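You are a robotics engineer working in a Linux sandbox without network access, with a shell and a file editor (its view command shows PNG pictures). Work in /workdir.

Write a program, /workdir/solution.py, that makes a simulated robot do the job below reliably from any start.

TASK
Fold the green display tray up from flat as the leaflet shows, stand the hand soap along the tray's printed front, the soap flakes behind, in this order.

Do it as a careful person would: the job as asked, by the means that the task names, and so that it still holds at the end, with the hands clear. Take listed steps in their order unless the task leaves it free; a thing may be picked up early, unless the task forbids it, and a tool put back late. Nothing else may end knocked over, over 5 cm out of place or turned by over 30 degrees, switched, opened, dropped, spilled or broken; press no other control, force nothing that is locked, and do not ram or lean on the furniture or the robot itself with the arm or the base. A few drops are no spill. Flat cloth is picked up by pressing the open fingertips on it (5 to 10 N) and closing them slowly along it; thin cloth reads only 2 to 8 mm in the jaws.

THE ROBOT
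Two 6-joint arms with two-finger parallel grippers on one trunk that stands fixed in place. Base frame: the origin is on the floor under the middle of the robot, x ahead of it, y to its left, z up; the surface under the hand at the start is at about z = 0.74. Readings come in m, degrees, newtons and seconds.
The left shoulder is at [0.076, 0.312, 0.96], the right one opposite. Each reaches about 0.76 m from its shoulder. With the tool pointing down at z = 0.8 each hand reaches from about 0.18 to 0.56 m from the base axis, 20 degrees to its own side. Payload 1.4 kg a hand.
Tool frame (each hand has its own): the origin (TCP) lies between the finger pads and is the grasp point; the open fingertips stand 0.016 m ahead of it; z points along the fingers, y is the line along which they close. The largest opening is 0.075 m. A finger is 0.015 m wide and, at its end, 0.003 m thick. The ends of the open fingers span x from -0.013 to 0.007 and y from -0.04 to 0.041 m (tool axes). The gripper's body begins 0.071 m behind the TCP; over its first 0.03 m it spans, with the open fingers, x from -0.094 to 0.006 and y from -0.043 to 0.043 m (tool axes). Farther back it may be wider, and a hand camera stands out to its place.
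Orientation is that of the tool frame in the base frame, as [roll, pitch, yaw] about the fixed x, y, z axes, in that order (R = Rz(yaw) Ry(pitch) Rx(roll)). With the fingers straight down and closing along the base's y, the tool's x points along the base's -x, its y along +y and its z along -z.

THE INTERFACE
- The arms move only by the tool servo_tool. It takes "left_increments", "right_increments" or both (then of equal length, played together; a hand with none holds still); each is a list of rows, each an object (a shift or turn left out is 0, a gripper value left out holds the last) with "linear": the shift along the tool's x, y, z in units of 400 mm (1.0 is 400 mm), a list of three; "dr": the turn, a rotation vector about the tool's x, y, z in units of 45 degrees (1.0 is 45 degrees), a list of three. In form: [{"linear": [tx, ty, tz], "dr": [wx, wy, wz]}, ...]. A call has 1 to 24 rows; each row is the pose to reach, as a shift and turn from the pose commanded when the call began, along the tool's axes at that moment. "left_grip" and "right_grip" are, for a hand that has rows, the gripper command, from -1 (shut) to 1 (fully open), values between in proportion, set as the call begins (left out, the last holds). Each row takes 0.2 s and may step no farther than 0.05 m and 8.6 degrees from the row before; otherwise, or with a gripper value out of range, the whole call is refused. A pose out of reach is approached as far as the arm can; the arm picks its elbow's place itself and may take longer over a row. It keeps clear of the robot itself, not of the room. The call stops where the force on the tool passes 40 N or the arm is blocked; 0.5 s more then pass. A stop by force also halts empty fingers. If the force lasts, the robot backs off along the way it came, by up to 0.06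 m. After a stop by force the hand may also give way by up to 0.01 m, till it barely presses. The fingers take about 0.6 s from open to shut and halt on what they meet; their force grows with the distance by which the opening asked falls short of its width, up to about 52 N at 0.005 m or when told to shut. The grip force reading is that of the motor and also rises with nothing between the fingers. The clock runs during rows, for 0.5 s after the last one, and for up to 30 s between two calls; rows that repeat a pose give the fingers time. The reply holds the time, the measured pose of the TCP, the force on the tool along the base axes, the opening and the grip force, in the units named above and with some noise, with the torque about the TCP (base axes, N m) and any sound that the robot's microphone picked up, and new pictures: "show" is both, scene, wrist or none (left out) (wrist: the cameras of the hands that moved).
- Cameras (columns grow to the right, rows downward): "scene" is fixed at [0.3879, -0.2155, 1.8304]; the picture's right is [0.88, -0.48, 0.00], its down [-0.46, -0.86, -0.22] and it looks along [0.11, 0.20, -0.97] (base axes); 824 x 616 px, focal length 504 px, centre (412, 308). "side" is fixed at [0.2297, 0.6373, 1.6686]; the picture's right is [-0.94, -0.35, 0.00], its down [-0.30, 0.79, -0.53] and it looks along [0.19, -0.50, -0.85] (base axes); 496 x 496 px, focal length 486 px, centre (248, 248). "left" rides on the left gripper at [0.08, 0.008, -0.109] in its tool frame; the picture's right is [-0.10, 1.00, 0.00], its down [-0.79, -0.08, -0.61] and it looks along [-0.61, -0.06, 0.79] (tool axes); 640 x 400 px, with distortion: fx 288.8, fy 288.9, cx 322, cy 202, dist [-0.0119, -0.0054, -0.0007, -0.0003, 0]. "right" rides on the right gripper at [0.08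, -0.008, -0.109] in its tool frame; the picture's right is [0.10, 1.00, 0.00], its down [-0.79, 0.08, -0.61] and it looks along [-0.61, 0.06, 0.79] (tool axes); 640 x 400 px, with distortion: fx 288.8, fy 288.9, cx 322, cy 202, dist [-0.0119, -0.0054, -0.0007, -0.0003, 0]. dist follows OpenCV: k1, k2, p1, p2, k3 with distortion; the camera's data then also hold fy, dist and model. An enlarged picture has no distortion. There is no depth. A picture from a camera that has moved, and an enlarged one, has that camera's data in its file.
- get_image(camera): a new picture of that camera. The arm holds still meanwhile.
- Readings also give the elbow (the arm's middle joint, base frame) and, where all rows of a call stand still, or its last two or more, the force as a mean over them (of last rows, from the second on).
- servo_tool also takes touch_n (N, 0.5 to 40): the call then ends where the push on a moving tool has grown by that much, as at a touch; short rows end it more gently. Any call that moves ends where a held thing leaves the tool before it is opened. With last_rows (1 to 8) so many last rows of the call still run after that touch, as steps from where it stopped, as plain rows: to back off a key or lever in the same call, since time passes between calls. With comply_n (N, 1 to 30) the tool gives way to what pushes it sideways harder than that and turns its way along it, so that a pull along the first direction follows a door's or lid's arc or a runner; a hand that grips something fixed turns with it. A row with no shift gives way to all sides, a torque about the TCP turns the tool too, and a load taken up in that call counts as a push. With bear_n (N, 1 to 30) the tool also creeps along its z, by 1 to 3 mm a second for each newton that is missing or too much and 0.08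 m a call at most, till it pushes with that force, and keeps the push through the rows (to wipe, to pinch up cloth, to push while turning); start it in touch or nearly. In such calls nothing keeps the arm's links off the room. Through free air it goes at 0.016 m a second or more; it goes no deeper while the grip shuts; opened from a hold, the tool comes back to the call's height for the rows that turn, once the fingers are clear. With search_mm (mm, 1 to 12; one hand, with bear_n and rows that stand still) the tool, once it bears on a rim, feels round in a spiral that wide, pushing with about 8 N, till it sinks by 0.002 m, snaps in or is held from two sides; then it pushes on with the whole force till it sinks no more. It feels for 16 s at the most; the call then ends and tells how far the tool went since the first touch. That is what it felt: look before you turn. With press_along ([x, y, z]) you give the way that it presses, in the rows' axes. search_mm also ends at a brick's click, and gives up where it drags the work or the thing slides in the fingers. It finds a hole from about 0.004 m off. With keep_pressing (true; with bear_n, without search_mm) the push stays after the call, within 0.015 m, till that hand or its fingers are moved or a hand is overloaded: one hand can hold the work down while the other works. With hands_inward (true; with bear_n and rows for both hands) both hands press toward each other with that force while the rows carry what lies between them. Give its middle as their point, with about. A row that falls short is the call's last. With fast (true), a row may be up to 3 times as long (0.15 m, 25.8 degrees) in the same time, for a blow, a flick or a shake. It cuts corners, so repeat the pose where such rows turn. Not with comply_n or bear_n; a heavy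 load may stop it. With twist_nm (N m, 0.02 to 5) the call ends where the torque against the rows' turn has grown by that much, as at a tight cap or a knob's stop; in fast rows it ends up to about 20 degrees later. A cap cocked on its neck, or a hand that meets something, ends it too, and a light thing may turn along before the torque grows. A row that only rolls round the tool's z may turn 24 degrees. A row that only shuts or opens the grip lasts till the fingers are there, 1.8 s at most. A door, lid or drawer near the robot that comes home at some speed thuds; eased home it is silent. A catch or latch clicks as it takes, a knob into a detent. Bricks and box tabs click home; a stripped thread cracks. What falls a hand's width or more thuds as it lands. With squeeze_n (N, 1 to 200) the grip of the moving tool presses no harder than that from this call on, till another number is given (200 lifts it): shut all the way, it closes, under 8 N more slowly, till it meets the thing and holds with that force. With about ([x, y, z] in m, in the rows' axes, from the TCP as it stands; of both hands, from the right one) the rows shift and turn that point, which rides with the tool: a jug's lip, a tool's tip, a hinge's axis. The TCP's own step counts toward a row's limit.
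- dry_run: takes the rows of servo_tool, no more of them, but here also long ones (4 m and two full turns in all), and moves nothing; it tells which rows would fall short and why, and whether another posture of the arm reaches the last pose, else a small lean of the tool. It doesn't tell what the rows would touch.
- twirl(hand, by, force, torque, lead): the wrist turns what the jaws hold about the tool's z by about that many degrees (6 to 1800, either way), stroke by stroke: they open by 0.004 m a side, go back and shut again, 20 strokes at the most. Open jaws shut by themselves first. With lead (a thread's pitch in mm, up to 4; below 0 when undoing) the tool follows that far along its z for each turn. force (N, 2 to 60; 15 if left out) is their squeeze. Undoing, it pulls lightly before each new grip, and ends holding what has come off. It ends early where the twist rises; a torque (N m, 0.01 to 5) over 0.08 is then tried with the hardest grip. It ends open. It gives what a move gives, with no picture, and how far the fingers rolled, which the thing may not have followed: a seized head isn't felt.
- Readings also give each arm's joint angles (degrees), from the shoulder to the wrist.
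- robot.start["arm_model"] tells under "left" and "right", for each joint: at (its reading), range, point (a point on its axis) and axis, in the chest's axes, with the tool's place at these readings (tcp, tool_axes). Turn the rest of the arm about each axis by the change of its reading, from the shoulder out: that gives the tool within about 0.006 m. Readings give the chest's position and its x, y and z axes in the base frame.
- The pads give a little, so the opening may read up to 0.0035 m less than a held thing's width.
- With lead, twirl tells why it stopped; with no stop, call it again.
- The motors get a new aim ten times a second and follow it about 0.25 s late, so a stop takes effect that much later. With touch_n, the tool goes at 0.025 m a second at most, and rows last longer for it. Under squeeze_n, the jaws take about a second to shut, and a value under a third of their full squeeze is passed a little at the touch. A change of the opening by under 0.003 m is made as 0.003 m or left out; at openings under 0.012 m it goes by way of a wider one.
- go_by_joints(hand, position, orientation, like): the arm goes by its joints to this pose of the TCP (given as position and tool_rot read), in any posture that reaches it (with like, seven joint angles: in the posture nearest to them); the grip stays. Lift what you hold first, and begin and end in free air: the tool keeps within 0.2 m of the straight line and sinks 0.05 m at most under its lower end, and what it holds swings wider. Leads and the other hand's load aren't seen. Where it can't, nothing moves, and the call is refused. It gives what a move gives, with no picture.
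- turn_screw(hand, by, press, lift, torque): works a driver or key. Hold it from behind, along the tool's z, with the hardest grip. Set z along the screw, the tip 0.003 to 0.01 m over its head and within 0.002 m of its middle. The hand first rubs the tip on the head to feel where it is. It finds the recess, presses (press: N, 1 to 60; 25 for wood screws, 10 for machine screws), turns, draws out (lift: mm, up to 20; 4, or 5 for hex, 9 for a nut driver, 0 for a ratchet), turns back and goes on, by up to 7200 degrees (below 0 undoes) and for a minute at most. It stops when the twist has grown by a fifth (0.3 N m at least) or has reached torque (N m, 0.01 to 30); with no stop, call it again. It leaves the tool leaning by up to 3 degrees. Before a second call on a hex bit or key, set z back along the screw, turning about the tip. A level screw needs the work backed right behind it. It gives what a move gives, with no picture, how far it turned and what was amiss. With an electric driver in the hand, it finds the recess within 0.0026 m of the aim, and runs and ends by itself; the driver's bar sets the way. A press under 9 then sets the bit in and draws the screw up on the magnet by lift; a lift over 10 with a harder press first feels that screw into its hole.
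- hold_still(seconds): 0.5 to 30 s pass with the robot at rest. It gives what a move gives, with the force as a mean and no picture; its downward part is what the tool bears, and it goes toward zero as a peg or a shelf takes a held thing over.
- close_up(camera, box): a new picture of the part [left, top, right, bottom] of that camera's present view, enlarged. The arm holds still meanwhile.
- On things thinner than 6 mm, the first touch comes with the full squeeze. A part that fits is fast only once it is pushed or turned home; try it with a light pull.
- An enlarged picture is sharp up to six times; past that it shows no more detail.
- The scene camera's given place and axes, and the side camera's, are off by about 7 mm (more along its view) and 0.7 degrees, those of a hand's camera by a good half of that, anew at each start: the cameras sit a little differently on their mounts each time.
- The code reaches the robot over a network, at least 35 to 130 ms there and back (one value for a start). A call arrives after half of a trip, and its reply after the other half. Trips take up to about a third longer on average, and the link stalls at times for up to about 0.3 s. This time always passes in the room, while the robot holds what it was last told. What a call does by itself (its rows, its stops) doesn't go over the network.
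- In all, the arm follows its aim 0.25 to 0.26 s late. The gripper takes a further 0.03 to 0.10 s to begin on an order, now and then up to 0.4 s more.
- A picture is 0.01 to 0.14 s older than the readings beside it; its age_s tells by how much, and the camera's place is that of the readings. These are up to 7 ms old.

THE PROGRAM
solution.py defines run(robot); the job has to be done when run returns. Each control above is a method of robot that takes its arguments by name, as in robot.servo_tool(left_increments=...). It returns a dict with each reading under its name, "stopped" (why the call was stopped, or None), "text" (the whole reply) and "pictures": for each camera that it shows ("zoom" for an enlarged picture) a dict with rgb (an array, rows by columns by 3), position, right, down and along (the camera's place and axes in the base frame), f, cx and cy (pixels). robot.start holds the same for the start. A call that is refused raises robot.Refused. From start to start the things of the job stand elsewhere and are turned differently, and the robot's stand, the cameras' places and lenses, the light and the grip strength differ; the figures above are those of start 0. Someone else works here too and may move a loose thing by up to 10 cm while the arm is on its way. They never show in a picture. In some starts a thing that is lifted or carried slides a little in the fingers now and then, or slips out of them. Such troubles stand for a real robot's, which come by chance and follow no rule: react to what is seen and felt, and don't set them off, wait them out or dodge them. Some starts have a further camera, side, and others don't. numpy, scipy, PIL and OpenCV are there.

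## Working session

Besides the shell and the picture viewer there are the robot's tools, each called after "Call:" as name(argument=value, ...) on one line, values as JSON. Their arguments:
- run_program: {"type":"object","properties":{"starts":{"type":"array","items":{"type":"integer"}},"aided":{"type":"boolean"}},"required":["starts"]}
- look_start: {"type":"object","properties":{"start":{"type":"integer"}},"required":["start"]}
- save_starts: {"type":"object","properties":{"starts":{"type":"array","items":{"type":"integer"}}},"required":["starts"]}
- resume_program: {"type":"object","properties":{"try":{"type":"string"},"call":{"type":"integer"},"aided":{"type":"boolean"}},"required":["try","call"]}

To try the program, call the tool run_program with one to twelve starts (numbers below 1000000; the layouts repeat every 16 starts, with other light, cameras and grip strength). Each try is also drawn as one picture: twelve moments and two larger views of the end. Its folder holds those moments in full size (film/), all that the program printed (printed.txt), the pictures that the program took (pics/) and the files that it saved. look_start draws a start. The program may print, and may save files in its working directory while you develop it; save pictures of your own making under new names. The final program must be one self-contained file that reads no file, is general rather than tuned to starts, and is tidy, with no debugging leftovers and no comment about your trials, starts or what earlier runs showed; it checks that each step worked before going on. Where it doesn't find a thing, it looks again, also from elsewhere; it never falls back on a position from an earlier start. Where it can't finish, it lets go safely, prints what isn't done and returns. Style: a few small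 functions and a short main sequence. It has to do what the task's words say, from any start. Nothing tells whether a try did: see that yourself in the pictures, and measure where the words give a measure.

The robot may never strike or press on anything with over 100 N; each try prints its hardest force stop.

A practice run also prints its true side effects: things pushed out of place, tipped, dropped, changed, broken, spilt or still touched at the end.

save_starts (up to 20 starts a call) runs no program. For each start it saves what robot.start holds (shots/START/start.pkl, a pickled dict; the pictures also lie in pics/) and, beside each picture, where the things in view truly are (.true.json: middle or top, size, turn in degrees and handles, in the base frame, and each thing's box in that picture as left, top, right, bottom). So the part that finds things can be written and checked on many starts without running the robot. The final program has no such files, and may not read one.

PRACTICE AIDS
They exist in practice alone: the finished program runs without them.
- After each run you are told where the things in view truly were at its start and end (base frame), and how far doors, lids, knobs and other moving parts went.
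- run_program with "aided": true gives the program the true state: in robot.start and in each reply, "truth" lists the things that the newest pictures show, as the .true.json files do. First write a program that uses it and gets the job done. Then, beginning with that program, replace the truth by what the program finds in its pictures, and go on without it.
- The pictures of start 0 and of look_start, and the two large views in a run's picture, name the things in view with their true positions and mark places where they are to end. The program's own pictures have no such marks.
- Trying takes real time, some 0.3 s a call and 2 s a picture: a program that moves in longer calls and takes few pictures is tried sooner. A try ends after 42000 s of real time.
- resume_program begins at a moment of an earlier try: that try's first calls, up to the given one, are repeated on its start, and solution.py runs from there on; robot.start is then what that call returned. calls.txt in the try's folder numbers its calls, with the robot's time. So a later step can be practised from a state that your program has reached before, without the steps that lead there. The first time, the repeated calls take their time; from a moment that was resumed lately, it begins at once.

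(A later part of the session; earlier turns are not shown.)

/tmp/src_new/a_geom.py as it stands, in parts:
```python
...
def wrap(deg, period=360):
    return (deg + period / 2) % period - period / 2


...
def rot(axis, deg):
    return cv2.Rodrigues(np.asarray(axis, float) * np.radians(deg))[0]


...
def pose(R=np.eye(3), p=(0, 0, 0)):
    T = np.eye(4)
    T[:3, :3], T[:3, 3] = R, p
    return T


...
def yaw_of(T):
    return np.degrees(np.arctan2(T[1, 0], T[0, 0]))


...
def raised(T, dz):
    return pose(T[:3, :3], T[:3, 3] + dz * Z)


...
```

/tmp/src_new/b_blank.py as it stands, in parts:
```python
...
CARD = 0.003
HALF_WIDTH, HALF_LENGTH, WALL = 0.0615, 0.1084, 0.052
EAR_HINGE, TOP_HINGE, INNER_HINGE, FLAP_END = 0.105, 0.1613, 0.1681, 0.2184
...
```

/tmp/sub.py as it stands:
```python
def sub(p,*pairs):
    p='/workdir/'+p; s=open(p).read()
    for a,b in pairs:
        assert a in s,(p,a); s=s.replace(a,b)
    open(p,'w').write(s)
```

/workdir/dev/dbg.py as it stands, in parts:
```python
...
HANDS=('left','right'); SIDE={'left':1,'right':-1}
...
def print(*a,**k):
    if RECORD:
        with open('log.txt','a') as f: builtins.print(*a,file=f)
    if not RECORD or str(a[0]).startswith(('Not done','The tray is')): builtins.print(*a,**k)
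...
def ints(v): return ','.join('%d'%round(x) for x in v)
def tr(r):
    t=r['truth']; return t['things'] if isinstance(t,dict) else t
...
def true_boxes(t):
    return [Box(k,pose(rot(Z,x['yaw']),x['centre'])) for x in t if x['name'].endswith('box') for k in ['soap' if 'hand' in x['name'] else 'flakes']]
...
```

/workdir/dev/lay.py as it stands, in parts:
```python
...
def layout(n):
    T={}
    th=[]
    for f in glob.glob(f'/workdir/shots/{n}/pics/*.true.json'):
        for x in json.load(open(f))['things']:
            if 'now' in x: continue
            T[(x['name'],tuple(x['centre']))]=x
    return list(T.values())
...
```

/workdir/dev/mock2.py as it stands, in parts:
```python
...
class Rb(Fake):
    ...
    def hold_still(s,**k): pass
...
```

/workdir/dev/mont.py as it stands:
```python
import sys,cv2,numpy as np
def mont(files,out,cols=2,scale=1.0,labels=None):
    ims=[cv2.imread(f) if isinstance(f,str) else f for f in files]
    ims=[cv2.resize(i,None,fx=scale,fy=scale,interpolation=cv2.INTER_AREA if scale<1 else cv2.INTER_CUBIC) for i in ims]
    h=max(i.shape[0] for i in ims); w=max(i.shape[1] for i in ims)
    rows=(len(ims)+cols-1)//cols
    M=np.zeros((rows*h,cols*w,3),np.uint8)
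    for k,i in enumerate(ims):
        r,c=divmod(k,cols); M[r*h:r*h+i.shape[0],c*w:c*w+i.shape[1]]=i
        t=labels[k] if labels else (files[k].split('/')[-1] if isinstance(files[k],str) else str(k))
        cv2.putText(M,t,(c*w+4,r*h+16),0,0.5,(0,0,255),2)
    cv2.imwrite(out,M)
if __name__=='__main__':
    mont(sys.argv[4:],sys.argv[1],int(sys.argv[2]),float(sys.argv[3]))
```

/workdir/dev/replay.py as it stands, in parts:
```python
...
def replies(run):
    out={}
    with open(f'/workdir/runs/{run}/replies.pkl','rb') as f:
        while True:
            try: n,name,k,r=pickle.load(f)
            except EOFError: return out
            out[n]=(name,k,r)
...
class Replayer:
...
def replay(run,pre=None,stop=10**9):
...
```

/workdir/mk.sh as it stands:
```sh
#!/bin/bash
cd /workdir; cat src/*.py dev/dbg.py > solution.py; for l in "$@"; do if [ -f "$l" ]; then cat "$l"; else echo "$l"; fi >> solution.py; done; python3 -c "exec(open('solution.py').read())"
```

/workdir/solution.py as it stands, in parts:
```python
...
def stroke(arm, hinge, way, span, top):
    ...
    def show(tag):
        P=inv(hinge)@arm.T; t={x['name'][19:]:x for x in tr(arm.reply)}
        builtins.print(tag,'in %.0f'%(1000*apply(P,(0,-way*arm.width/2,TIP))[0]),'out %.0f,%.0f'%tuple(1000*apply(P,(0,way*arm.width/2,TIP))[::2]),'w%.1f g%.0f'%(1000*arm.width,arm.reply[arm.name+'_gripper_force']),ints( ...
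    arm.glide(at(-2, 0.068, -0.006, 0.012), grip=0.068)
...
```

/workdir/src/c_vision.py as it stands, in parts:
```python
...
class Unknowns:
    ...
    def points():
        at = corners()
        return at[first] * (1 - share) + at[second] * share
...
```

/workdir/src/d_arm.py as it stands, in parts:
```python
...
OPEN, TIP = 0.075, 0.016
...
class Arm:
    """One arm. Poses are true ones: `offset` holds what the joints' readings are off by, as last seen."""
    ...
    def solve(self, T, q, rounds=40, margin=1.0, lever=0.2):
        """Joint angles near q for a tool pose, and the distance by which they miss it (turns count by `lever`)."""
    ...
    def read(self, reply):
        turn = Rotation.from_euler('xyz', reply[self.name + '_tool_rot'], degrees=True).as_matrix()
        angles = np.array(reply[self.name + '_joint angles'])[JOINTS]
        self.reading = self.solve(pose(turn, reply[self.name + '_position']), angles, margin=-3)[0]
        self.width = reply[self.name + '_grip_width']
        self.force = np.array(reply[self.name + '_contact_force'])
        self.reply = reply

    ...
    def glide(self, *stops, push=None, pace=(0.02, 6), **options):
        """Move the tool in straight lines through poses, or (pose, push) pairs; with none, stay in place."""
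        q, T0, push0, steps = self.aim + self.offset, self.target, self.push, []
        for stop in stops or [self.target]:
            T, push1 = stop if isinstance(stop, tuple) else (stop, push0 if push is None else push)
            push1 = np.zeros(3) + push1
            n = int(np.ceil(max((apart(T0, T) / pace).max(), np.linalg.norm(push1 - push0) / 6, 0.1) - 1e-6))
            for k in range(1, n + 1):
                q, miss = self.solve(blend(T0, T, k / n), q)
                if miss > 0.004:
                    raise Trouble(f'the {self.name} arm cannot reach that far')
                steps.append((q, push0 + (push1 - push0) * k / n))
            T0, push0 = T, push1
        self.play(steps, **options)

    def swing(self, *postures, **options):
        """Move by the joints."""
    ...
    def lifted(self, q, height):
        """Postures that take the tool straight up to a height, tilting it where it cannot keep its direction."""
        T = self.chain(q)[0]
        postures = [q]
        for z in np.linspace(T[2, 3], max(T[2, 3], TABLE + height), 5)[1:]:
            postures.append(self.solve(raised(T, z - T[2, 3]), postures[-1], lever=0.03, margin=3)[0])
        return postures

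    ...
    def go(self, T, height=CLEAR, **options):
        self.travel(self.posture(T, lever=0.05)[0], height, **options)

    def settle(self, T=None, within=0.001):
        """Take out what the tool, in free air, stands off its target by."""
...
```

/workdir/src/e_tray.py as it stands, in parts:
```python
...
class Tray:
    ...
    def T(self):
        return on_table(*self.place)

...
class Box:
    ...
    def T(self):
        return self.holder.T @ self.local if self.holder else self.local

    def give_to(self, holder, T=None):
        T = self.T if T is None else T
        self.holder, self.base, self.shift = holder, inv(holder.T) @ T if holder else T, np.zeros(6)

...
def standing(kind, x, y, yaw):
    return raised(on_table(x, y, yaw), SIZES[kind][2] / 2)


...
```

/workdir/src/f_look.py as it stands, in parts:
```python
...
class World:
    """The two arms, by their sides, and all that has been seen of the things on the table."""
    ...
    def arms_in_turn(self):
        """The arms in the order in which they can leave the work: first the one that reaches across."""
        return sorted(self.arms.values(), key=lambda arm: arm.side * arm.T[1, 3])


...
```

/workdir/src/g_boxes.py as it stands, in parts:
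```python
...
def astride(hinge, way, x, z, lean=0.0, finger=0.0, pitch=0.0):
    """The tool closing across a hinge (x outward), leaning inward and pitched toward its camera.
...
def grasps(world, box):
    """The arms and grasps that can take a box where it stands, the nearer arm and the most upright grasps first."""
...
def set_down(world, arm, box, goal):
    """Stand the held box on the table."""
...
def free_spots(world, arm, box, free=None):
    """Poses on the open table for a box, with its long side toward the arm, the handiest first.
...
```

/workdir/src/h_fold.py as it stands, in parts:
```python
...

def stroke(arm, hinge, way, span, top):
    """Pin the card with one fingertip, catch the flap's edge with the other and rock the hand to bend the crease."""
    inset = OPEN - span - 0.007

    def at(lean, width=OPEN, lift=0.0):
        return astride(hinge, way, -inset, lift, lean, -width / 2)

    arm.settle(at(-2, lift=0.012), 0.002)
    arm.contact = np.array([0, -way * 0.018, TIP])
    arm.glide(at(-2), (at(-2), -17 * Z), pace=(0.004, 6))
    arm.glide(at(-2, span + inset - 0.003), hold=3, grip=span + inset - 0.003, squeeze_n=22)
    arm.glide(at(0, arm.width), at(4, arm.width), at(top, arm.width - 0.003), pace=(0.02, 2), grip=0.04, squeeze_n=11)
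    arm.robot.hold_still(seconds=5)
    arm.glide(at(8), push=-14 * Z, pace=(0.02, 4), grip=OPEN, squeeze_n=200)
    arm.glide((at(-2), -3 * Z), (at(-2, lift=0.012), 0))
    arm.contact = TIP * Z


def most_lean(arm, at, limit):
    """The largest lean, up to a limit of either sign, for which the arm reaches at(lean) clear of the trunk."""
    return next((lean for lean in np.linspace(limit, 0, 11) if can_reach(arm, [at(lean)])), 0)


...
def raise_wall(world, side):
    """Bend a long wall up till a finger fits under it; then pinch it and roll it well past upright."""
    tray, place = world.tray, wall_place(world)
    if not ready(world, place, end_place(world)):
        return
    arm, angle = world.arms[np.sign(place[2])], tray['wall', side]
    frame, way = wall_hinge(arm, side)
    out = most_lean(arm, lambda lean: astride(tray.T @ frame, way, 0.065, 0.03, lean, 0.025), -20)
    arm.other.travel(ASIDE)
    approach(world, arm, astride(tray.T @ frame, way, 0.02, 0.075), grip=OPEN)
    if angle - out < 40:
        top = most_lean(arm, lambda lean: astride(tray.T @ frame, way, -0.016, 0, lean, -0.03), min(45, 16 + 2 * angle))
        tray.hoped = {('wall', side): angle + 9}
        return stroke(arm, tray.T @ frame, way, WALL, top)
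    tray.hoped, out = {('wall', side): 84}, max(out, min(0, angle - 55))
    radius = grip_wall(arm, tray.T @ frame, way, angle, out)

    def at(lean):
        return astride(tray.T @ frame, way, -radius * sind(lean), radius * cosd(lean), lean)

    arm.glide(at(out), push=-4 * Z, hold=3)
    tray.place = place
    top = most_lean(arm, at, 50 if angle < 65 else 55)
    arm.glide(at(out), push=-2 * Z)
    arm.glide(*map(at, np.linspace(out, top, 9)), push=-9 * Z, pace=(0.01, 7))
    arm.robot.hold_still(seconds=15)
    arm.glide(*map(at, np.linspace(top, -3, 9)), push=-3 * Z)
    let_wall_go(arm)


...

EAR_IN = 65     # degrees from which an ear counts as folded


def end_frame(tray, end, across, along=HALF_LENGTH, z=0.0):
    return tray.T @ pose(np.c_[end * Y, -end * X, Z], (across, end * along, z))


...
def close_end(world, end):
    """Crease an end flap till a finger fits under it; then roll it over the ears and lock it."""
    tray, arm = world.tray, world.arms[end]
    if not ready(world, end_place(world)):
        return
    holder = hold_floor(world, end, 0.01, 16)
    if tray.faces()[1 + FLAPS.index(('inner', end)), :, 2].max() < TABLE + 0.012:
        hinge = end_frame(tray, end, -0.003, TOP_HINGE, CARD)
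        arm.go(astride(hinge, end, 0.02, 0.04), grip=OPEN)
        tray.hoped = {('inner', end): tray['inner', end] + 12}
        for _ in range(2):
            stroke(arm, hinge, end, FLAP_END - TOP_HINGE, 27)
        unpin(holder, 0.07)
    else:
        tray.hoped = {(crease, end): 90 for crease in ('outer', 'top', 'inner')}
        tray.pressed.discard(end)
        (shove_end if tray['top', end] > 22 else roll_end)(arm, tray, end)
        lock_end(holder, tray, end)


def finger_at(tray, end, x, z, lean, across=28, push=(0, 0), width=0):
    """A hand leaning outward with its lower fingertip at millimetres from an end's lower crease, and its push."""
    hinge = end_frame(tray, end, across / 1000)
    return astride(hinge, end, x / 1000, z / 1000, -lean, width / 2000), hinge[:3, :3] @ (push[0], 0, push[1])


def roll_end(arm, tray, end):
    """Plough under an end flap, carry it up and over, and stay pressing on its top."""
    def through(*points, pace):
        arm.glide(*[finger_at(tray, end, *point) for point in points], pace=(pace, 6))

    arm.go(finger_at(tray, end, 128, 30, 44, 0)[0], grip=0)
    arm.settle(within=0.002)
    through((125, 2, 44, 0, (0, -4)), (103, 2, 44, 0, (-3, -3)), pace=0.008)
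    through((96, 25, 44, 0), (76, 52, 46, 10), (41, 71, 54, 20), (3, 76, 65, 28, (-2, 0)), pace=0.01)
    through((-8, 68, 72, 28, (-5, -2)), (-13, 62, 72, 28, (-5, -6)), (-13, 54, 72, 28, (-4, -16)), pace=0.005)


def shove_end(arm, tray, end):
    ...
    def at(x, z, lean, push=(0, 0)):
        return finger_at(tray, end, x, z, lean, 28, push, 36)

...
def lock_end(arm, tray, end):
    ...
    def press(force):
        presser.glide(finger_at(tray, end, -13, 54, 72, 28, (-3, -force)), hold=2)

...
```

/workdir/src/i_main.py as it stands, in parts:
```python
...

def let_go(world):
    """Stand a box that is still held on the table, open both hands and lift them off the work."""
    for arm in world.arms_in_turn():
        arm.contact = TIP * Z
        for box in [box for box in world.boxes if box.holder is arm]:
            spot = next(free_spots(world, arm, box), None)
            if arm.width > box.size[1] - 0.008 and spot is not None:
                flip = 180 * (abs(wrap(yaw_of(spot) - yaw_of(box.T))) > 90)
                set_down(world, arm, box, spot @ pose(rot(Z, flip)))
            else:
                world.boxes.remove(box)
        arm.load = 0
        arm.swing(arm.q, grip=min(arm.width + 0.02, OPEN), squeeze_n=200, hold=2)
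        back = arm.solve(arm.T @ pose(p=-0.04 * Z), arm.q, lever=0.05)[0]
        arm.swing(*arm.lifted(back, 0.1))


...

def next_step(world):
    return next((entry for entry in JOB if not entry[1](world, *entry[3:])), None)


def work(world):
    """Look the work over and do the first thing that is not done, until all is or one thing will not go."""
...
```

```bash
cd /workdir && python3 - <<'E'
import sys; sys.path.insert(0,'dev')
from sub import sub
s=open('src/h_fold.py').read()
a=s.index('def stroke('); b=s.index('def most_lean')
s=s[:a]+'''def sprung_back(angle):
    """The angle at which a crease comes to rest after it was bent this far."""
    return 0.7 * (angle - 13)


def stroke(arm, hinge, way, span, top):
    """Pin the card with one fingertip, catch the flap's edge with the other and rock the hand to bend the crease."""
    gap = span - 0.0015

    def at(lean, width=gap, x=-0.002):
        return astride(hinge, way, x, 0, lean, -width / 2)

    before, after = at(-2, 0.068, -0.006), at(-2, OPEN, -0.012)
    arm.glide(raised(before, 0.012), grip=0.068)
    arm.settle(within=0.002)
    arm.contact = np.array([0, -way * 0.012, TIP])
    arm.glide(before, (before, -6 * Z), pace=(0.004, 6))
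    arm.glide(at(-2), hold=4, grip=gap, squeeze_n=30)
    arm.glide(push=-20 * Z)
    arm.glide(hold=5, grip=0.04, squeeze_n=14)
    arm.glide(at(top), pace=(0.02, 2))
    arm.robot.hold_still(seconds=5)
    arm.glide(at(8, OPEN, -0.012), push=-14 * Z, pace=(0.02, 4), grip=OPEN, squeeze_n=200)
    arm.glide((after, -3 * Z), (raised(after, 0.012), 0))
    arm.contact = TIP * Z


'''+s[b:]
open('src/h_fold.py','w').write(s)
sub('src/h_fold.py',
('''    if angle - out < 40:
        top = most_lean(arm, lambda lean: astride(tray.T @ frame, way, -0.016, 0, lean, -0.03), min(45, 16 + 2 * angle))
        tray.hoped = {('wall', side): angle + 9}
        return stroke(arm, tray.T @ frame, way, WALL, top)
''','''    top = most_lean(arm, lambda lean: astride(tray.T @ frame, way, -0.002, 0, lean, -WALL / 2), 45)
    if angle - out < (50 if sprung_back(angle + top) > angle + 4 else 40):
        tray.hoped = {('wall', side): max(sprung_back(angle + top), angle + 4)}
        return stroke(arm, tray.T @ frame, way, WALL, top)
'''),
('''        hinge = end_frame(tray, end, -0.003, TOP_HINGE, CARD)
        arm.go(astride(hinge, end, 0.02, 0.04), grip=OPEN)
        tray.hoped = {('inner', end): tray['inner', end] + 12}
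        for _ in range(2):
            stroke(arm, hinge, end, FLAP_END - TOP_HINGE, 27)
''','''        hinge = end_frame(tray, end, -0.003, INNER_HINGE, CARD)
        arm.go(astride(hinge, end, 0.02, 0.04), grip=OPEN)
        top = most_lean(arm, lambda lean: astride(hinge, end, -0.002, 0, lean, -WALL / 2), END_STROKE)
        tray.hoped = {('inner', end): sprung_back(tray['inner', end] + top)}
        stroke(arm, hinge, end, FLAP_END - INNER_HINGE, top)
'''),
("EAR_IN = 65     # degrees from which an ear counts as folded\n","EAR_IN = 65     # degrees from which an ear counts as folded\nEND_STROKE = 40\n"),
('across=28, push','across=38, push'),
('-lean, width / 2000), hinge','-lean, width / 2000, -across / 5), hinge'),
('through((125, 2, 44, 0, (0, -4)), (103, 2, 44, 0, (-3, -3)), pace=0.008)','through((125, 3, 44, 0, (0, -1)), (103, 3, 44, 0, (-3, -1)), pace=0.008)'),
('(76, 52, 46, 10), (41, 71, 54, 20), (3, 76, 65, 28, (-2, 0))','(76, 52, 46, 12), (41, 71, 54, 25), (3, 76, 65, 38, (-2, 0))'),
('(-8, 68, 72, 28, (-5, -2)), (-13, 62, 72, 28, (-5, -6)), (-13, 54, 72, 28, (-4, -16))','(-8, 68, 72, 38, (-5, -2)), (-13, 62, 72, 38, (-5, -6)), (-13, 54, 72, 38, (-4, -16))'),
('lean, 28, push, 36)','lean, 38, push, 36)'),
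('-13, 54, 72, 28, (-3, -force)','-13, 54, 72, 38, (-3, -force)'))
sub('src/d_arm.py',('np.linalg.norm(push1 - push0) / 6','np.linalg.norm(push1 - push0) / 4'))
s=open('src/i_main.py').read()
a=s.index('def let_go('); b=s.index('def next_step')
s=s[:a]+'''def let_go(world, arm):
    """Stand a box that is still held on the table, open the hand and lift it off the work."""
    arm.contact = TIP * Z
    for box in [box for box in world.boxes if box.holder is arm]:
        spot = next(free_spots(world, arm, box), None)
        if arm.width > box.size[1] - 0.008 and spot is not None:
            flip = 180 * (abs(wrap(yaw_of(spot) - yaw_of(box.T))) > 90)
            set_down(world, arm, box, spot @ pose(rot(Z, flip)))
        else:
            world.boxes.remove(box)
    arm.load = 0
    arm.swing(arm.q, grip=min(arm.width + 0.02, OPEN), squeeze_n=200, hold=2)
    back = arm.solve(arm.T @ pose(p=-0.04 * Z), arm.q, lever=0.05)[0]
    arm.swing(*arm.lifted(back, 0.1))


def attempt(world, step, *arguments):
    """Carry out a step; tells whether it went without trouble. After trouble both hands let go."""
    try:
        step(world, *arguments)
        return True
    except (Trouble, world.robot.Refused) as trouble:
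        print('Trouble:', trouble)
    arms = [] if step is let_go else world.arms_in_turn()
    for _ in range(3):
        arms = [arm for arm in arms if not attempt(world, let_go, arm)]
    return False


'''+s[b:]
open('src/i_main.py','w').write(s)
E
cat dev/lay.py; cat dev/gap.py; cat runs/071_start29/log.txt | tail -30
```

```text
exec(open('/workdir/dev/off.py').read())
def layout(n):
    T={}
    th=[]
    for f in glob.glob(f'/workdir/shots/{n}/pics/*.true.json'):
        for x in json.load(open(f))['things']:
            if 'now' in x: continue
            T[(x['name'],tuple(x['centre']))]=x
    return list(T.values())
if __name__=='__main__':
    for n in range(16):
        L=layout(n)
        print(n,' '.join('%s(%.2f,%.2f,%d)'%(x['name'].split()[-2][0] if x['name'].endswith('box') else x['name'][:5],*x['centre'][:2],wrap(x['yaw']+(90 if 'tray' in x['name'] else 0),180)) for x in sorted(L,key=lambda x:x['name'])))
exec(open('/workdir/dev/replay.py').read())
from scipy.optimize import nnls
def dist(A,B):
    D=(A[:,None]-B[None]).reshape(-1,3)
    M=np.r_[D.T*1000,1e3*np.ones((1,len(D)))]; x,_=nnls(M,np.r_[0,0,0,1e3],maxiter=5000); return np.linalg.norm(D.T@x/x.sum())*1000
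NAMES=['f+','f-','body','cam','wrist','fore']
def gap(A,B):
    d=np.array([[dist(a,b) for b in B] for a in A]); k=np.argsort(d,axis=None)[:3]
    return ' '.join('%s/%s %.0f'%(NAMES[i],NAMES[j],d[i,j]) for i,j in zip(*np.unravel_index(k,d.shape)))
if __name__=='__main__' and len(sys.argv)>3:
    run_=sys.argv[1]; R=replies(run_); rb=Replayer(run_,0,0); arms=[Arm(rb,s) for s in SIGNS]
    for n in range(int(sys.argv[2]),int(sys.argv[3])+1):
        r=R[n][2]
        if isinstance(r,str) or 'left_position' not in r: continue
        for a in arms: a.read(r)
        print(n,''.join(h[0] for h in HANDS if h+'_increments' in R[n][1]),gap(*[a.parts(a.reading) for a in arms]),[l[l.find('(row'):][:100] for l in r['text'].split('\n') if 'out of reach' in l])
Trouble: no more flakes can be found and taken
[936] 2681s 0.384,0.000,-1 err -2,-7,-0.6 W+90/89 W-87/89 E++87/90 E-+85/90 O+91/90 T+93/93 I+95/86 E+-91/90 E--88/90 O-92/90 T-89/94 I-90/86 s[-2.5 -5.5  0.  -1.6] s[ -3.3 -11.1   0.   -0.6] s[-4.  -9.3  0.  -0.6] f[-4.4 -7.   0.5 -0.6]
== stand flakes box 2 in the tray
Trouble: no more flakes can be found and taken
[945] 2702s 0.384,0.000,-1 err -2,-7,-0.7 W+90/89 W-87/89 E++87/90 E-+85/90 O+91/90 T+93/93 I+95/86 E+-91/90 E--88/90 O-92/90 T-89/94 I-90/86 s[-2.  -5.5  0.  -1.7] s[ -2.8 -11.1   0.   -0.7] s[-3.5 -9.3  0.  -0.7] f[-3.9 -7.   0.5 -0.7]
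== stand flakes box 2 in the tray
Trouble: no more flakes can be found and taken
[954] 2725s 0.384,0.000,-1 err -2,-7,-0.5 W+90/89 W-87/89 E++87/90 E-+85/90 O+91/90 T+93/93 I+95/86 E+-91/90 E--88/90 O-92/90 T-89/94 I-90/86 s[-2.2 -5.6  0.  -1.5] s[ -2.8 -11.2   0.   -0.5] s[-3.4 -9.4  0.  -0.5] f[-4.1 -7.   0.5 -0.5]
== stand flakes box 2 in the tray
Trouble: no more flakes can be found and taken
[963] 2748s 0.385,0.000,-1 err -1,-7,-0.6 W+90/89 W-87/89 E++87/90 E-+85/90 O+91/90 T+93/93 I+95/86 E+-91/90 E--88/90 O-92/90 T-89/94 I-90/86 s[-1.7 -5.5  0.  -1.6] s[ -2.4 -11.1   0.   -0.6] s[-3.  -9.3  0.  -0.6] f[-3.6 -7.   0.5 -0.6]
== stand flakes box 2 in the tray
Trouble: no more flakes can be found and taken
[972] 2771s 0.384,0.000,-1 err -2,-7,-0.6 W+90/89 W-87/89 E++87/90 E-+85/90 O+91/90 T+93/93 I+95/86 E+-91/90 E--88/90 O-92/90 T-89/94 I-90/86 s[-2.1 -5.6  0.  -1.6] s[ -2.8 -11.2   0.   -0.6] s[-3.4 -9.4  0.  -0.6] f[-4.  -7.   0.5 -0.6]
== stand flakes box 2 in the tray
Trouble: no more flakes can be found and taken
[981] 2793s 0.385,-0.000,-1 err -1,-7,-0.5 W+90/89 W-87/89 E++87/90 E-+85/90 O+91/90 T+93/93 I+95/86 E+-91/90 E--88/90 O-92/90 T-89/94 I-90/86 s[-1.8 -6.   0.  -1.5] s[ -2.5 -11.6   0.   -0.5] s[-3.  -9.8  0.  -0.5] f[-3.7 -7.4  0.5 -0.5]
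== stand flakes box 2 in the tray
Trouble: no more flakes can be found and taken
[990] 2814s 0.384,0.001,-1 err -2,-6,-0.6 W+90/89 W-87/89 E++87/90 E-+85/90 O+91/90 T+93/93 I+95/86 E+-91/90 E--88/90 O-92/90 T-89/94 I-90/86 s[-2.3 -5.1  0.  -1.6] s[ -3.  -10.7   0.   -0.6] s[-3.6 -8.9  0.  -0.6] f[-4.2 -6.5  0.5 -0.6]
== stand flakes box 2 in the tray
Trouble: no more flakes can be found and taken
[999] 2837s 0.385,0.000,-1 err -1,-7,-0.6 W+90/89 W-87/89 E++87/90 E-+85/90 O+91/90 T+93/93 I+95/86 E+-91/90 E--88/90 O-92/90 T-89/94 I-90/86 s[-1.8 -5.6  0.  -1.6] s[ -2.5 -11.2   0.   -0.6] s[-3.2 -9.4  0.  -0.6] f[-3.7 -7.1  0.5 -0.6]
== stand flakes box 2 in the tray
Trouble: no more flakes can be found and taken
[1008] 2860s 0.384,0.000,-1 err -2,-7,-0.6 W+90/89 W-87/89 E++87/90 E-+85/90 O+91/90 T+93/93 I+95/86 E+-91/90 E--88/90 O-92/90 T-89/94 I-90/86 s[-2.3 -5.5  0.  -1.6] s[ -3.1 -11.1   0.   -0.6] s[-3.8 -9.3  0.  -0.6] f[-4.2 -7.   0.5 -0.6]
== stand flakes box 2 in the tray
Trouble: no more flakes can be found and taken
[1017] 2883s 0.385,-0.000,-1 err -1,-7,-0.6 W+90/89 W-87/89 E++87/90 E-+85/90 O+91/90 T+93/93 I+95/86 E+-91/90 E--88/90 O-92/90 T-89/94 I-90/86 s[-1.6 -5.9  0.  -1.6] s[ -2.3 -11.5   0.   -0.6] s[-3.  -9.7  0.  -0.6] f[-3.5 -7.3  0.5 -0.6]
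Not done: stand flakes box 2 in the tray
```

```bash
cd /workdir && ./mk.sh && python3 dev/lay.py; grep -n "aside\|Trouble" runs/071_start29/log.txt | head -12; ls runs/071_start29 | grep pre | sort -V | tr '\n' ' '
```

```text
0 green(0.48,0.01,-30) s(0.68,0.29,11) s(0.48,0.30,-78) s(0.46,0.45,28) f(0.41,-0.28,-74) f(0.63,-0.31,-27)
1 green(0.29,0.05,-48) s(0.24,0.42,76) s(0.33,0.28,-4) s(0.53,0.37,-4) f(0.22,-0.22,-6) f(0.42,-0.24,-35)
2 green(0.40,-0.09,-44) s(0.37,0.27,-84) s(0.57,0.32,49) s(0.27,0.35,47) f(0.31,-0.49,79) f(0.43,-0.39,-40)
3 green(0.45,-0.14,-38) s(0.33,0.13,2) s(0.49,0.32,-72) s(0.41,0.24,5) f(0.55,-0.44,55) f(0.33,-0.47,17)
4 green(0.47,0.00,-7) s(0.30,0.24,67) s(0.48,0.29,35) s(0.28,0.13,69) f(0.36,-0.47,-25) f(0.48,-0.44,72)
5 green(0.48,0.10,-5) s(0.56,0.49,-2) s(0.67,0.39,81) s(0.62,0.28,4) f(0.45,-0.26,82) f(0.70,-0.20,-83)
6 green(0.42,0.01,12) s(0.40,0.41,17) s(0.35,0.31,-81) s(0.60,0.11,-87) f(0.31,-0.31,38) f(0.44,-0.34,2)
7 green(0.41,-0.09,3) s(0.29,0.23,80) s(0.39,0.28,0) s(0.54,0.24,36) f(0.33,-0.37,8) f(0.55,-0.31,-80)
8 green(0.49,-0.07,-1) s(0.33,0.37,-32) s(0.49,0.28,-84) s(0.34,0.17,-36) f(0.32,-0.26,5) f(0.49,-0.41,71)
9 green(0.36,0.04,7) s(0.30,0.45,45) s(0.44,0.37,-19) s(0.54,0.29,-22) f(0.42,-0.27,-70) f(0.53,-0.17,6)
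10 green(0.35,0.00,15) s(0.45,0.44,-80) s(0.26,0.31,17) s(0.41,0.23,-67) f(0.56,-0.04,62) f(0.33,-0.32,36)
11 green(0.45,-0.10,-18) s(0.42,0.41,22) s(0.54,0.29,42) s(0.64,0.24,-10) f(0.34,-0.39,41) f(0.49,-0.37,-52)
12 green(0.45,-0.10,17) s(0.42,0.28,-45) s(0.55,0.21,27) s(0.56,0.12,-78) f(0.48,-0.51,-36) f(0.54,-0.37,-57)
13 green(0.46,0.06,66) s(0.63,0.33,54) s(0.40,0.35,-80) s(0.52,0.29,26) f(0.39,-0.25,-40) f(0.71,-0.39,78)
14 green(0.36,0.01,7) s(0.28,0.32,-69) s(0.41,0.31,-35) s(0.57,0.06,57) f(0.42,-0.35,19) f(0.51,-0.21,78)
15 green(0.51,0.07,7) s(0.41,0.36,-51) s(0.72,0.38,63) s(0.56,0.34,-78) f(0.40,-0.23,6) f(0.57,-0.24,60)
15:  aside flakes [ 0.3791 -0.2595] [ 0.38  -0.535]
19:  aside soap [0.4048 0.3404] [0.405 0.52 ]
23:  aside soap [0.5205 0.2801] [0.515 0.5  ]
106:  aside soap [0.6355 0.3136] [0.45 0.25]
142:  aside flakes [ 0.7006 -0.4001] [ 0.45 -0.25]
145:Trouble: a box was not gripped squarely
148:  aside flakes [ 0.7012 -0.4021] [ 0.45 -0.25]
151:Trouble: a box was not gripped squarely
154:  aside flakes [ 0.7028 -0.403 ] [ 0.45 -0.25]
157:Trouble: a box was not gripped squarely
160:  aside flakes [ 0.7041 -0.4023] [ 0.45 -0.25]
163:Trouble: a box was not gripped squarely
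pre37.pkl pre93.pkl pre112.pkl pre132.pkl pre151.pkl pre172.pkl pre198.pkl pre215.pkl pre232.pkl pre249.pkl pre267.pkl pre290.pkl pre300.pkl pre319.pkl pre347.pkl pre374.pkl pre407.pkl pre456.pkl pre470.pkl pre507.pkl pre555.pkl pre569.pkl pre591.pkl pre626.pkl pre665.pkl pre699.pkl pre718.pkl pre738.pkl pre758.pkl pre778.pkl pre798.pkl pre817.pkl pre838.pkl pre852.pkl pre891.pkl pre900.pkl pre909.pkl pre918.pkl pre927.pkl pre936.pkl pre945.pkl pre954.pkl pre963.pkl pre972.pkl pre981.pkl pre990.pkl pre999.pkl pre1008.pkl pre1017.pkl 
```

```bash
cd /workdir && ls runs/071_start29/film; ls shots/5/pics shots/13/pics; cat dev/off.py | head -30
```

```text
00_0s.png
01_123s.png
02_434s.png
03_711s.png
04_1111s.png
05_1427s.png
06_1775s.png
07_1973s.png
08_2164s.png
09_2245s.png
10_2347s.png
11_2367s.png
shots/13/pics:
000_left.json
000_left.png
000_left.true.json
000_right.json
000_right.png
000_right.true.json
000_scene.json
000_scene.png
000_scene.true.json
000_side.json
000_side.png
000_side.true.json

shots/5/pics:
000_left.json
000_left.png
000_left.true.json
000_right.json
000_right.png
000_right.true.json
000_scene.json
000_scene.png
000_scene.true.json
000_side.json
000_side.png
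000_side.true.json
import pickle,json,sys,time,glob,os
for f in sorted(glob.glob('/workdir/src/*.py')): exec(open(f).read())
exec(open('/workdir/dev/dbg.py').read())
RECORD=False
class Fake:
    def __init__(s,n): s.start=pickle.load(open(f'/workdir/shots/{n}/start.pkl','rb'))
def offarms(n=9):
    r=Fake(n); arms={h:Arm(r,SIDE[h]) for h in HANDS}
    for a in arms.values(): a.reading=a.aim=a.solve(pose(DOWN,[0.33,0.3*a.side,0.97]),a.q,100)[0]
    return arms
def load(path):
    d=json.load(open(path[:-4]+'.json')); d['rgb']=cv2.imread(path)[:,:,::-1]; return Picture(d)
def data(n):
    D=pickle.load(open(sorted(glob.glob(f'/workdir/runs/*_start{n}/data.pkl'))[-1],'rb'))
    class R: start=D['start']
    return D,{h:Arm(R,SIDE[h]) for h in HANDS}
def sheet(ims,cols,scale,out='/workdir/v/a.png'):
    h=max(i.shape[0] for i in ims); w=max(i.shape[1] for i in ims)
    ims=[np.pad(np.asarray(i).clip(0,255).astype(np.uint8),((0,h-i.shape[0]),(0,w-i.shape[1]),(0,0))) for i in ims]
    ims+=[ims[0]*0]*(-len(ims)%cols)
    M=np.vstack([np.hstack(ims[k:k+cols]) for k in range(0,len(ims),cols)])
    cv2.imwrite(out,cv2.resize(M,None,fx=scale,fy=scale,interpolation=cv2.INTER_AREA)[...,::-1])
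STARTS=(1,3,5,6,7,10,12,13)
def pic_of(v,arms,block=True):
    if v['cam'] not in arms: return Picture(v['pic'])
    a=arms[v['cam']]; a.reading,a.width=v['reading'],v['width']; p=a.picture(v['pic']); p.arm=a; p.v=v
    if block:
        p=p.without(a.parts()[:3])
    return p
def draw(p,v,things,reach=3):
```

```bash
cd /workdir && python3 dev/mont.py v/a.png 2 0.9 shots/5/pics/000_scene.png shots/13/pics/000_scene.png; cat > /tmp/far.py <<'E'
exec(open('/workdir/dev/lay.py').read().split("if __name__")[0])
class Rb(Fake): pass
for n in (5,13,0,15):
    W=World(Rb(n)); L=layout(n); W.tray.place[:]=(0.4,0,0); B=true_boxes(L)
    b=max(B,key=lambda b:b.T[0,3]+(b.kind=='flakes')*0.1); W.boxes=[b]
    arm=W.arms[1 if b.T[1,3]>0 else -1]; out=b.T[:2,3]-arm.points[0,:2]; az=np.degrees(np.arctan2(out[1],out[0]))
    print(n,b.kind,b.T[:2,3],'yaw',round(yaw_of(b.T)),'az',round(az),'r',np.linalg.norm(out).round(3),'alpha',round(wrap(yaw_of(b.T)-az,180)))
    x,y=b.T[:2,3]
    for al in range(-80,91,10):
        b.give_to(None,standing(b.kind,x,y,az+al))
        G=[(g.turn,g.pitch,g.lean) for a,g in itertools.islice(((a,g) for a,g in grasps(W,b) if abs(g.lean)<10),2)]
        print('  ',al,G)
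E
python3 /tmp/far.py
```

```text
5 flakes [ 0.698 -0.195] yaw 97 az 9 r 0.647 alpha 88
   -80 []
   -70 []
   -60 []
   -50 [(90, 55, 8)]
   -40 [(90, 55, 0), (90, 45, 8)]
   -30 [(90, 55, 0), (90, 45, 8)]
   -20 [(90, 45, 0), (90, 55, 0)]
   -10 [(90, 45, 0), (90, 55, 0)]
   0 [(90, 45, 0), (90, 55, 0)]
   10 [(90, 45, 0), (90, 55, 0)]
   20 [(90, 45, 0), (90, 55, 0)]
   30 [(90, 55, 0), (90, 45, -8)]
   40 [(90, 55, 0), (90, 45, -8)]
   50 [(90, 55, -8)]
   60 []
   70 []
   80 []
   90 []
13 flakes [ 0.71  -0.388] yaw 78 az -8 r 0.656 alpha 86
   -80 []
   -70 []
   -60 []
   -50 [(90, 55, 8)]
   -40 [(90, 55, 0), (90, 55, 8)]
   -30 [(90, 55, 0), (90, 45, 8)]
   -20 [(90, 45, 0), (90, 55, 0)]
   -10 [(90, 45, 0), (90, 55, 0)]
   0 [(90, 45, 0), (90, 55, 0)]
   10 [(90, 45, 0), (90, 55, 0)]
   20 [(90, 45, 0), (90, 55, 0)]
   30 [(90, 55, 0), (90, 45, -8)]
   40 [(90, 55, 0), (90, 55, -8)]
   50 [(90, 55, -8)]
   60 []
   70 []
   80 []
   90 []
0 flakes [ 0.633 -0.306] yaw 153 az -1 r 0.573 alpha -26
   -80 []
   -70 [(-90, -15, -8), (-90, -30, -8)]
   -60 [(-90, -30, 0), (90, 45, 0)]
   -50 [(90, 45, 0), (90, 55, 0)]
   -40 [(90, 30, 0), (90, 45, 0)]
   -30 [(90, 30, 0), (90, 45, 0)]
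   -20 [(90, 30, 0), (90, 45, 0)]
   -10 [(90, 30, 0), (90, 45, 0)]
   0 [(90, 30, 0), (90, 45, 0)]
   10 [(90, 30, 0), (90, 45, 0)]
   20 [(90, 30, 0), (90, 45, 0)]
   30 [(90, 30, 0), (90, 45, 0)]
   40 [(90, 30, 0), (90, 45, 0)]
   50 [(90, 45, 0), (90, 55, 0)]
   60 [(-90, -30, 0), (90, 45, 0)]
   70 [(-90, -15, 8), (-90, -30, 8)]
   80 []
   90 []
15 soap [0.72  0.382] yaw 63 az 7 r 0.665 alpha 56
   -80 [(180, 45, 0), (180, 55, 0)]
   -70 [(180, 45, 0), (180, 55, 0)]
   -60 [(180, 55, 0), (180, 45, -8)]
   -50 [(180, 55, 0), (90, 55, 8)]
   -40 [(90, 55, 0), (90, 45, 8)]
   -30 [(90, 55, 0), (90, 45, 8)]
   -20 [(90, 45, 0), (90, 55, 0)]
   -10 [(90, 45, 0), (90, 55, 0)]
   0 [(90, 45, 0), (90, 55, 0)]
   10 [(90, 45, 0), (90, 55, 0)]
   20 [(90, 45, 0), (90, 55, 0)]
   30 [(90, 55, 0), (90, 45, -8)]
   40 [(90, 55, 0), (90, 45, -8)]
   50 [(0, 55, 0), (90, 55, -8)]
   60 [(0, 55, 0), (0, 45, 8)]
   70 [(0, 45, 0), (0, 55, 0)]
   80 [(0, 45, 0), (0, 55, 0)]
   90 [(0, 45, 0), (0, 55, 0)]
```

View /workdir/v/a.png

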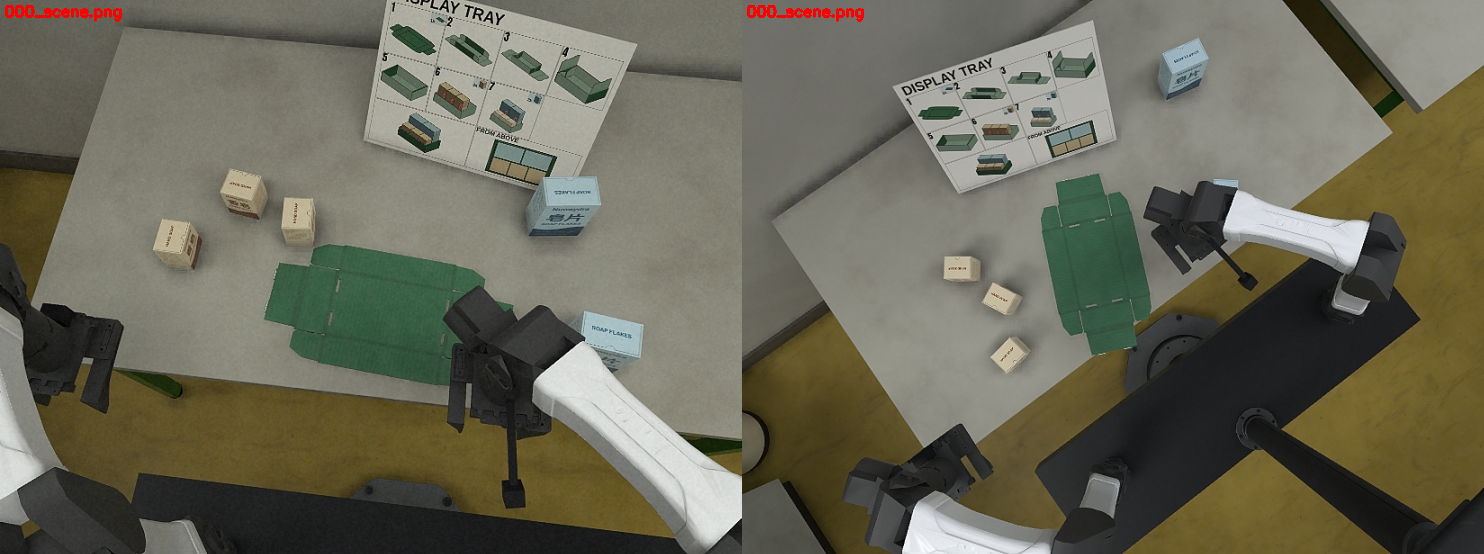

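```bash
cd /workdir && sed -n 140,172p runs/071_start29/log.txt | cut -c1-90; cat > /tmp/a.py <<'E'
exec(open('/workdir/dev/replay.py').read())
R=replies('071_start29'); rb=Replayer('071_start29',0,0); arm=Arm(rb,-1)
for n in range(758,800):
    name,k,r=R[n]
    if isinstance(r,str) or 'right_position' not in r: continue
    arm.read(r); t=[x for x in tr(r) if 'flakes' in x['name'] and x['centre'][0]>0.6] if r.get('truth') else []
    print(n,name[:5],''.join(h[0] for h in HANDS if h+'_increments' in k),ints(1000*arm.T[:3,3]),ints(100*arm.T[:3,2]),ints(100*arm.T[:3,1]),'w%.1f g%.0f'%(1000*arm.width,r['right_gripper_force']),ints(arm.force),[{k:v for k,v in x.items() if k in('centre','yaw','tilt')} for x in t])
E
python3 /tmp/a.py | sed -n 8,24p
```

```text
[699] 2121s 0.385,0.002,-0 err -1,-5,-0.5 W+90/89 W-89/89 E++87/90 E-+85/90 O+91/90 T+93/9
== stand flakes box 1 in the tray
  aside flakes [ 0.7006 -0.4001] [ 0.45 -0.25]
  pk 708 r 1.00 tip 1,3,1 f 1,-2,0,0,0,-1
  grip 90 0 -33 0.0684
Trouble: a box was not gripped squarely
[718] 2166s 0.385,0.001,-0 err -1,-6,-0.5 W+90/89 W-89/89 E++87/90 E-+85/90 O+92/90 T+93/9
== stand flakes box 1 in the tray
  aside flakes [ 0.7012 -0.4021] [ 0.45 -0.25]
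  pk 728 r 1.00 tip 1,3,1 f 2,-1,0,0,0,0
  grip 90 0 -33 0.0697
Trouble: a box was not gripped squarely
[738] 2210s 0.385,0.000,-0 err -1,-7,-0.5 W+90/89 W-89/89 E++87/90 E-+85/90 O+92/90 T+93/9
== stand flakes box 1 in the tray
  aside flakes [ 0.7028 -0.403 ] [ 0.45 -0.25]
  pk 748 r 0.95 tip 0,3,0 f 1,1,0,0,0,1
  grip 90 0 -33 0.0678
Trouble: a box was not gripped squarely
[758] 2256s 0.385,-0.000,-1 err -1,-7,-0.5 W+90/89 W-89/89 E++87/90 E-+85/90 O+92/90 T+93/
== stand flakes box 1 in the tray
  aside flakes [ 0.7041 -0.4023] [ 0.45 -0.25]
  pk 768 r 0.95 tip 0,3,0 f 4,-2,0,0,0,1
  grip 90 0 -33 0.0667
Trouble: a box was not gripped squarely
[778] 2303s 0.385,0.000,-1 err -1,-7,-0.6 W+90/89 W-89/89 E++87/90 E-+85/90 O+93/90 T+93/9
== stand flakes box 1 in the tray
  aside flakes [ 0.7085 -0.404 ] [ 0.45 -0.25]
  pk 788 r 1.00 tip 0,3,-1 f 1,0,0,0,0,0
  grip 90 0 -33 0.0682
Trouble: a box was not gripped squarely
[798] 2348s 0.385,-0.000,-1 err -1,-7,-0.7 W+90/89 W-88/89 E++87/90 E-+85/90 O+93/90 T+93/
== stand flakes box 1 in the tray
  aside flakes [ 0.7095 -0.4041] [ 0.45 -0.25]
769 servo r 693,-389,886 56,-11,-82 -81,15,-57 w74.6 g0 -14,1,-2 [{'centre': [0.718, -0.389, 0.802], 'yaw': 80.0, 'tilt': 0}]
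770 servo r 694,-389,888 56,-10,-82 -81,15,-57 w74.6 g0 7,0,-2 [{'centre': [0.718, -0.389, 0.802], 'yaw': 80.0, 'tilt': 0}]
771 servo r 694,-389,887 56,-10,-82 -81,15,-57 w74.6 g0 16,0,1 [{'centre': [0.718, -0.389, 0.802], 'yaw': 80.0, 'tilt': 0}]
772 servo r 696,-390,895 58,-11,-81 -79,15,-59 w74.6 g0 10,0,-2 [{'centre': [0.718, -0.389, 0.802], 'yaw': 80.0, 'tilt': 0}]
773 servo r 713,-394,860 58,-11,-81 -80,15,-59 w74.8 g0 -14,2,0 [{'centre': [0.718, -0.389, 0.802], 'yaw': 80.0, 'tilt': 0}]
774 servo r 713,-395,866 57,-11,-81 -80,15,-58 w66.7 g14 5,2,5 [{'centre': [0.717, -0.389, 0.803], 'yaw': 80.0, 'tilt': 2}]
775 servo r 714,-396,865 58,-12,-81 -79,14,-59 w74.8 g0 13,0,-1 [{'centre': [0.719, -0.39, 0.802], 'yaw': 80.0, 'tilt': 0}]
776 servo r 691,-390,900 58,-12,-80 -79,14,-59 w74.6 g0 12,-2,2 [{'centre': [0.719, -0.39, 0.802], 'yaw': 80.0, 'tilt': 0}]
777 servo l 691,-390,900 58,-12,-80 -79,14,-59 w74.6 g0 13,-1,1 [{'centre': [0.719, -0.39, 0.802], 'yaw': 80.0, 'tilt': 0}]
778 servo l 691,-390,900 58,-12,-80 -79,14,-59 w74.6 g0 12,-1,1 [{'centre': [0.719, -0.39, 0.802], 'yaw': 80.0, 'tilt': 0}]
779 servo r 354,-210,987 11,41,-90 -99,16,-5 w74.6 g0 5,-1,3 [{'centre': [0.719, -0.39, 0.802], 'yaw': 80.0, 'tilt': 0}]
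780 servo l 353,-210,987 11,41,-90 -99,16,-4 w74.6 g0 4,0,2 [{'centre': [0.719, -0.39, 0.802], 'yaw': 80.0, 'tilt': 0}]
781 servo l 353,-210,987 11,41,-90 -99,16,-4 w74.6 g0 4,-1,2 [{'centre': [0.719, -0.39, 0.802], 'yaw': 80.0, 'tilt': 0}]
785 servo l 352,-209,986 11,41,-90 -99,16,-4 w74.6 g0 4,0,2 [{'centre': [0.719, -0.39, 0.802], 'yaw': 80.0, 'tilt': 0}]
786 servo l 352,-209,986 10,41,-90 -99,16,-4 w74.6 g0 4,0,1 [{'centre': [0.719, -0.39, 0.802], 'yaw': 80.0, 'tilt': 0}]
787 servo r 683,-388,908 57,-10,-81 -80,16,-58 w74.6 g0 13,0,2 [{'centre': [0.719, -0.39, 0.802], 'yaw': 80.0, 'tilt': 0}]
789 servo r 694,-390,886 56,-11,-82 -81,15,-57 w74.6 g0 -14,1,-2 [{'centre': [0.719, -0.39, 0.802], 'yaw': 80.0, 'tilt': 0}]
```

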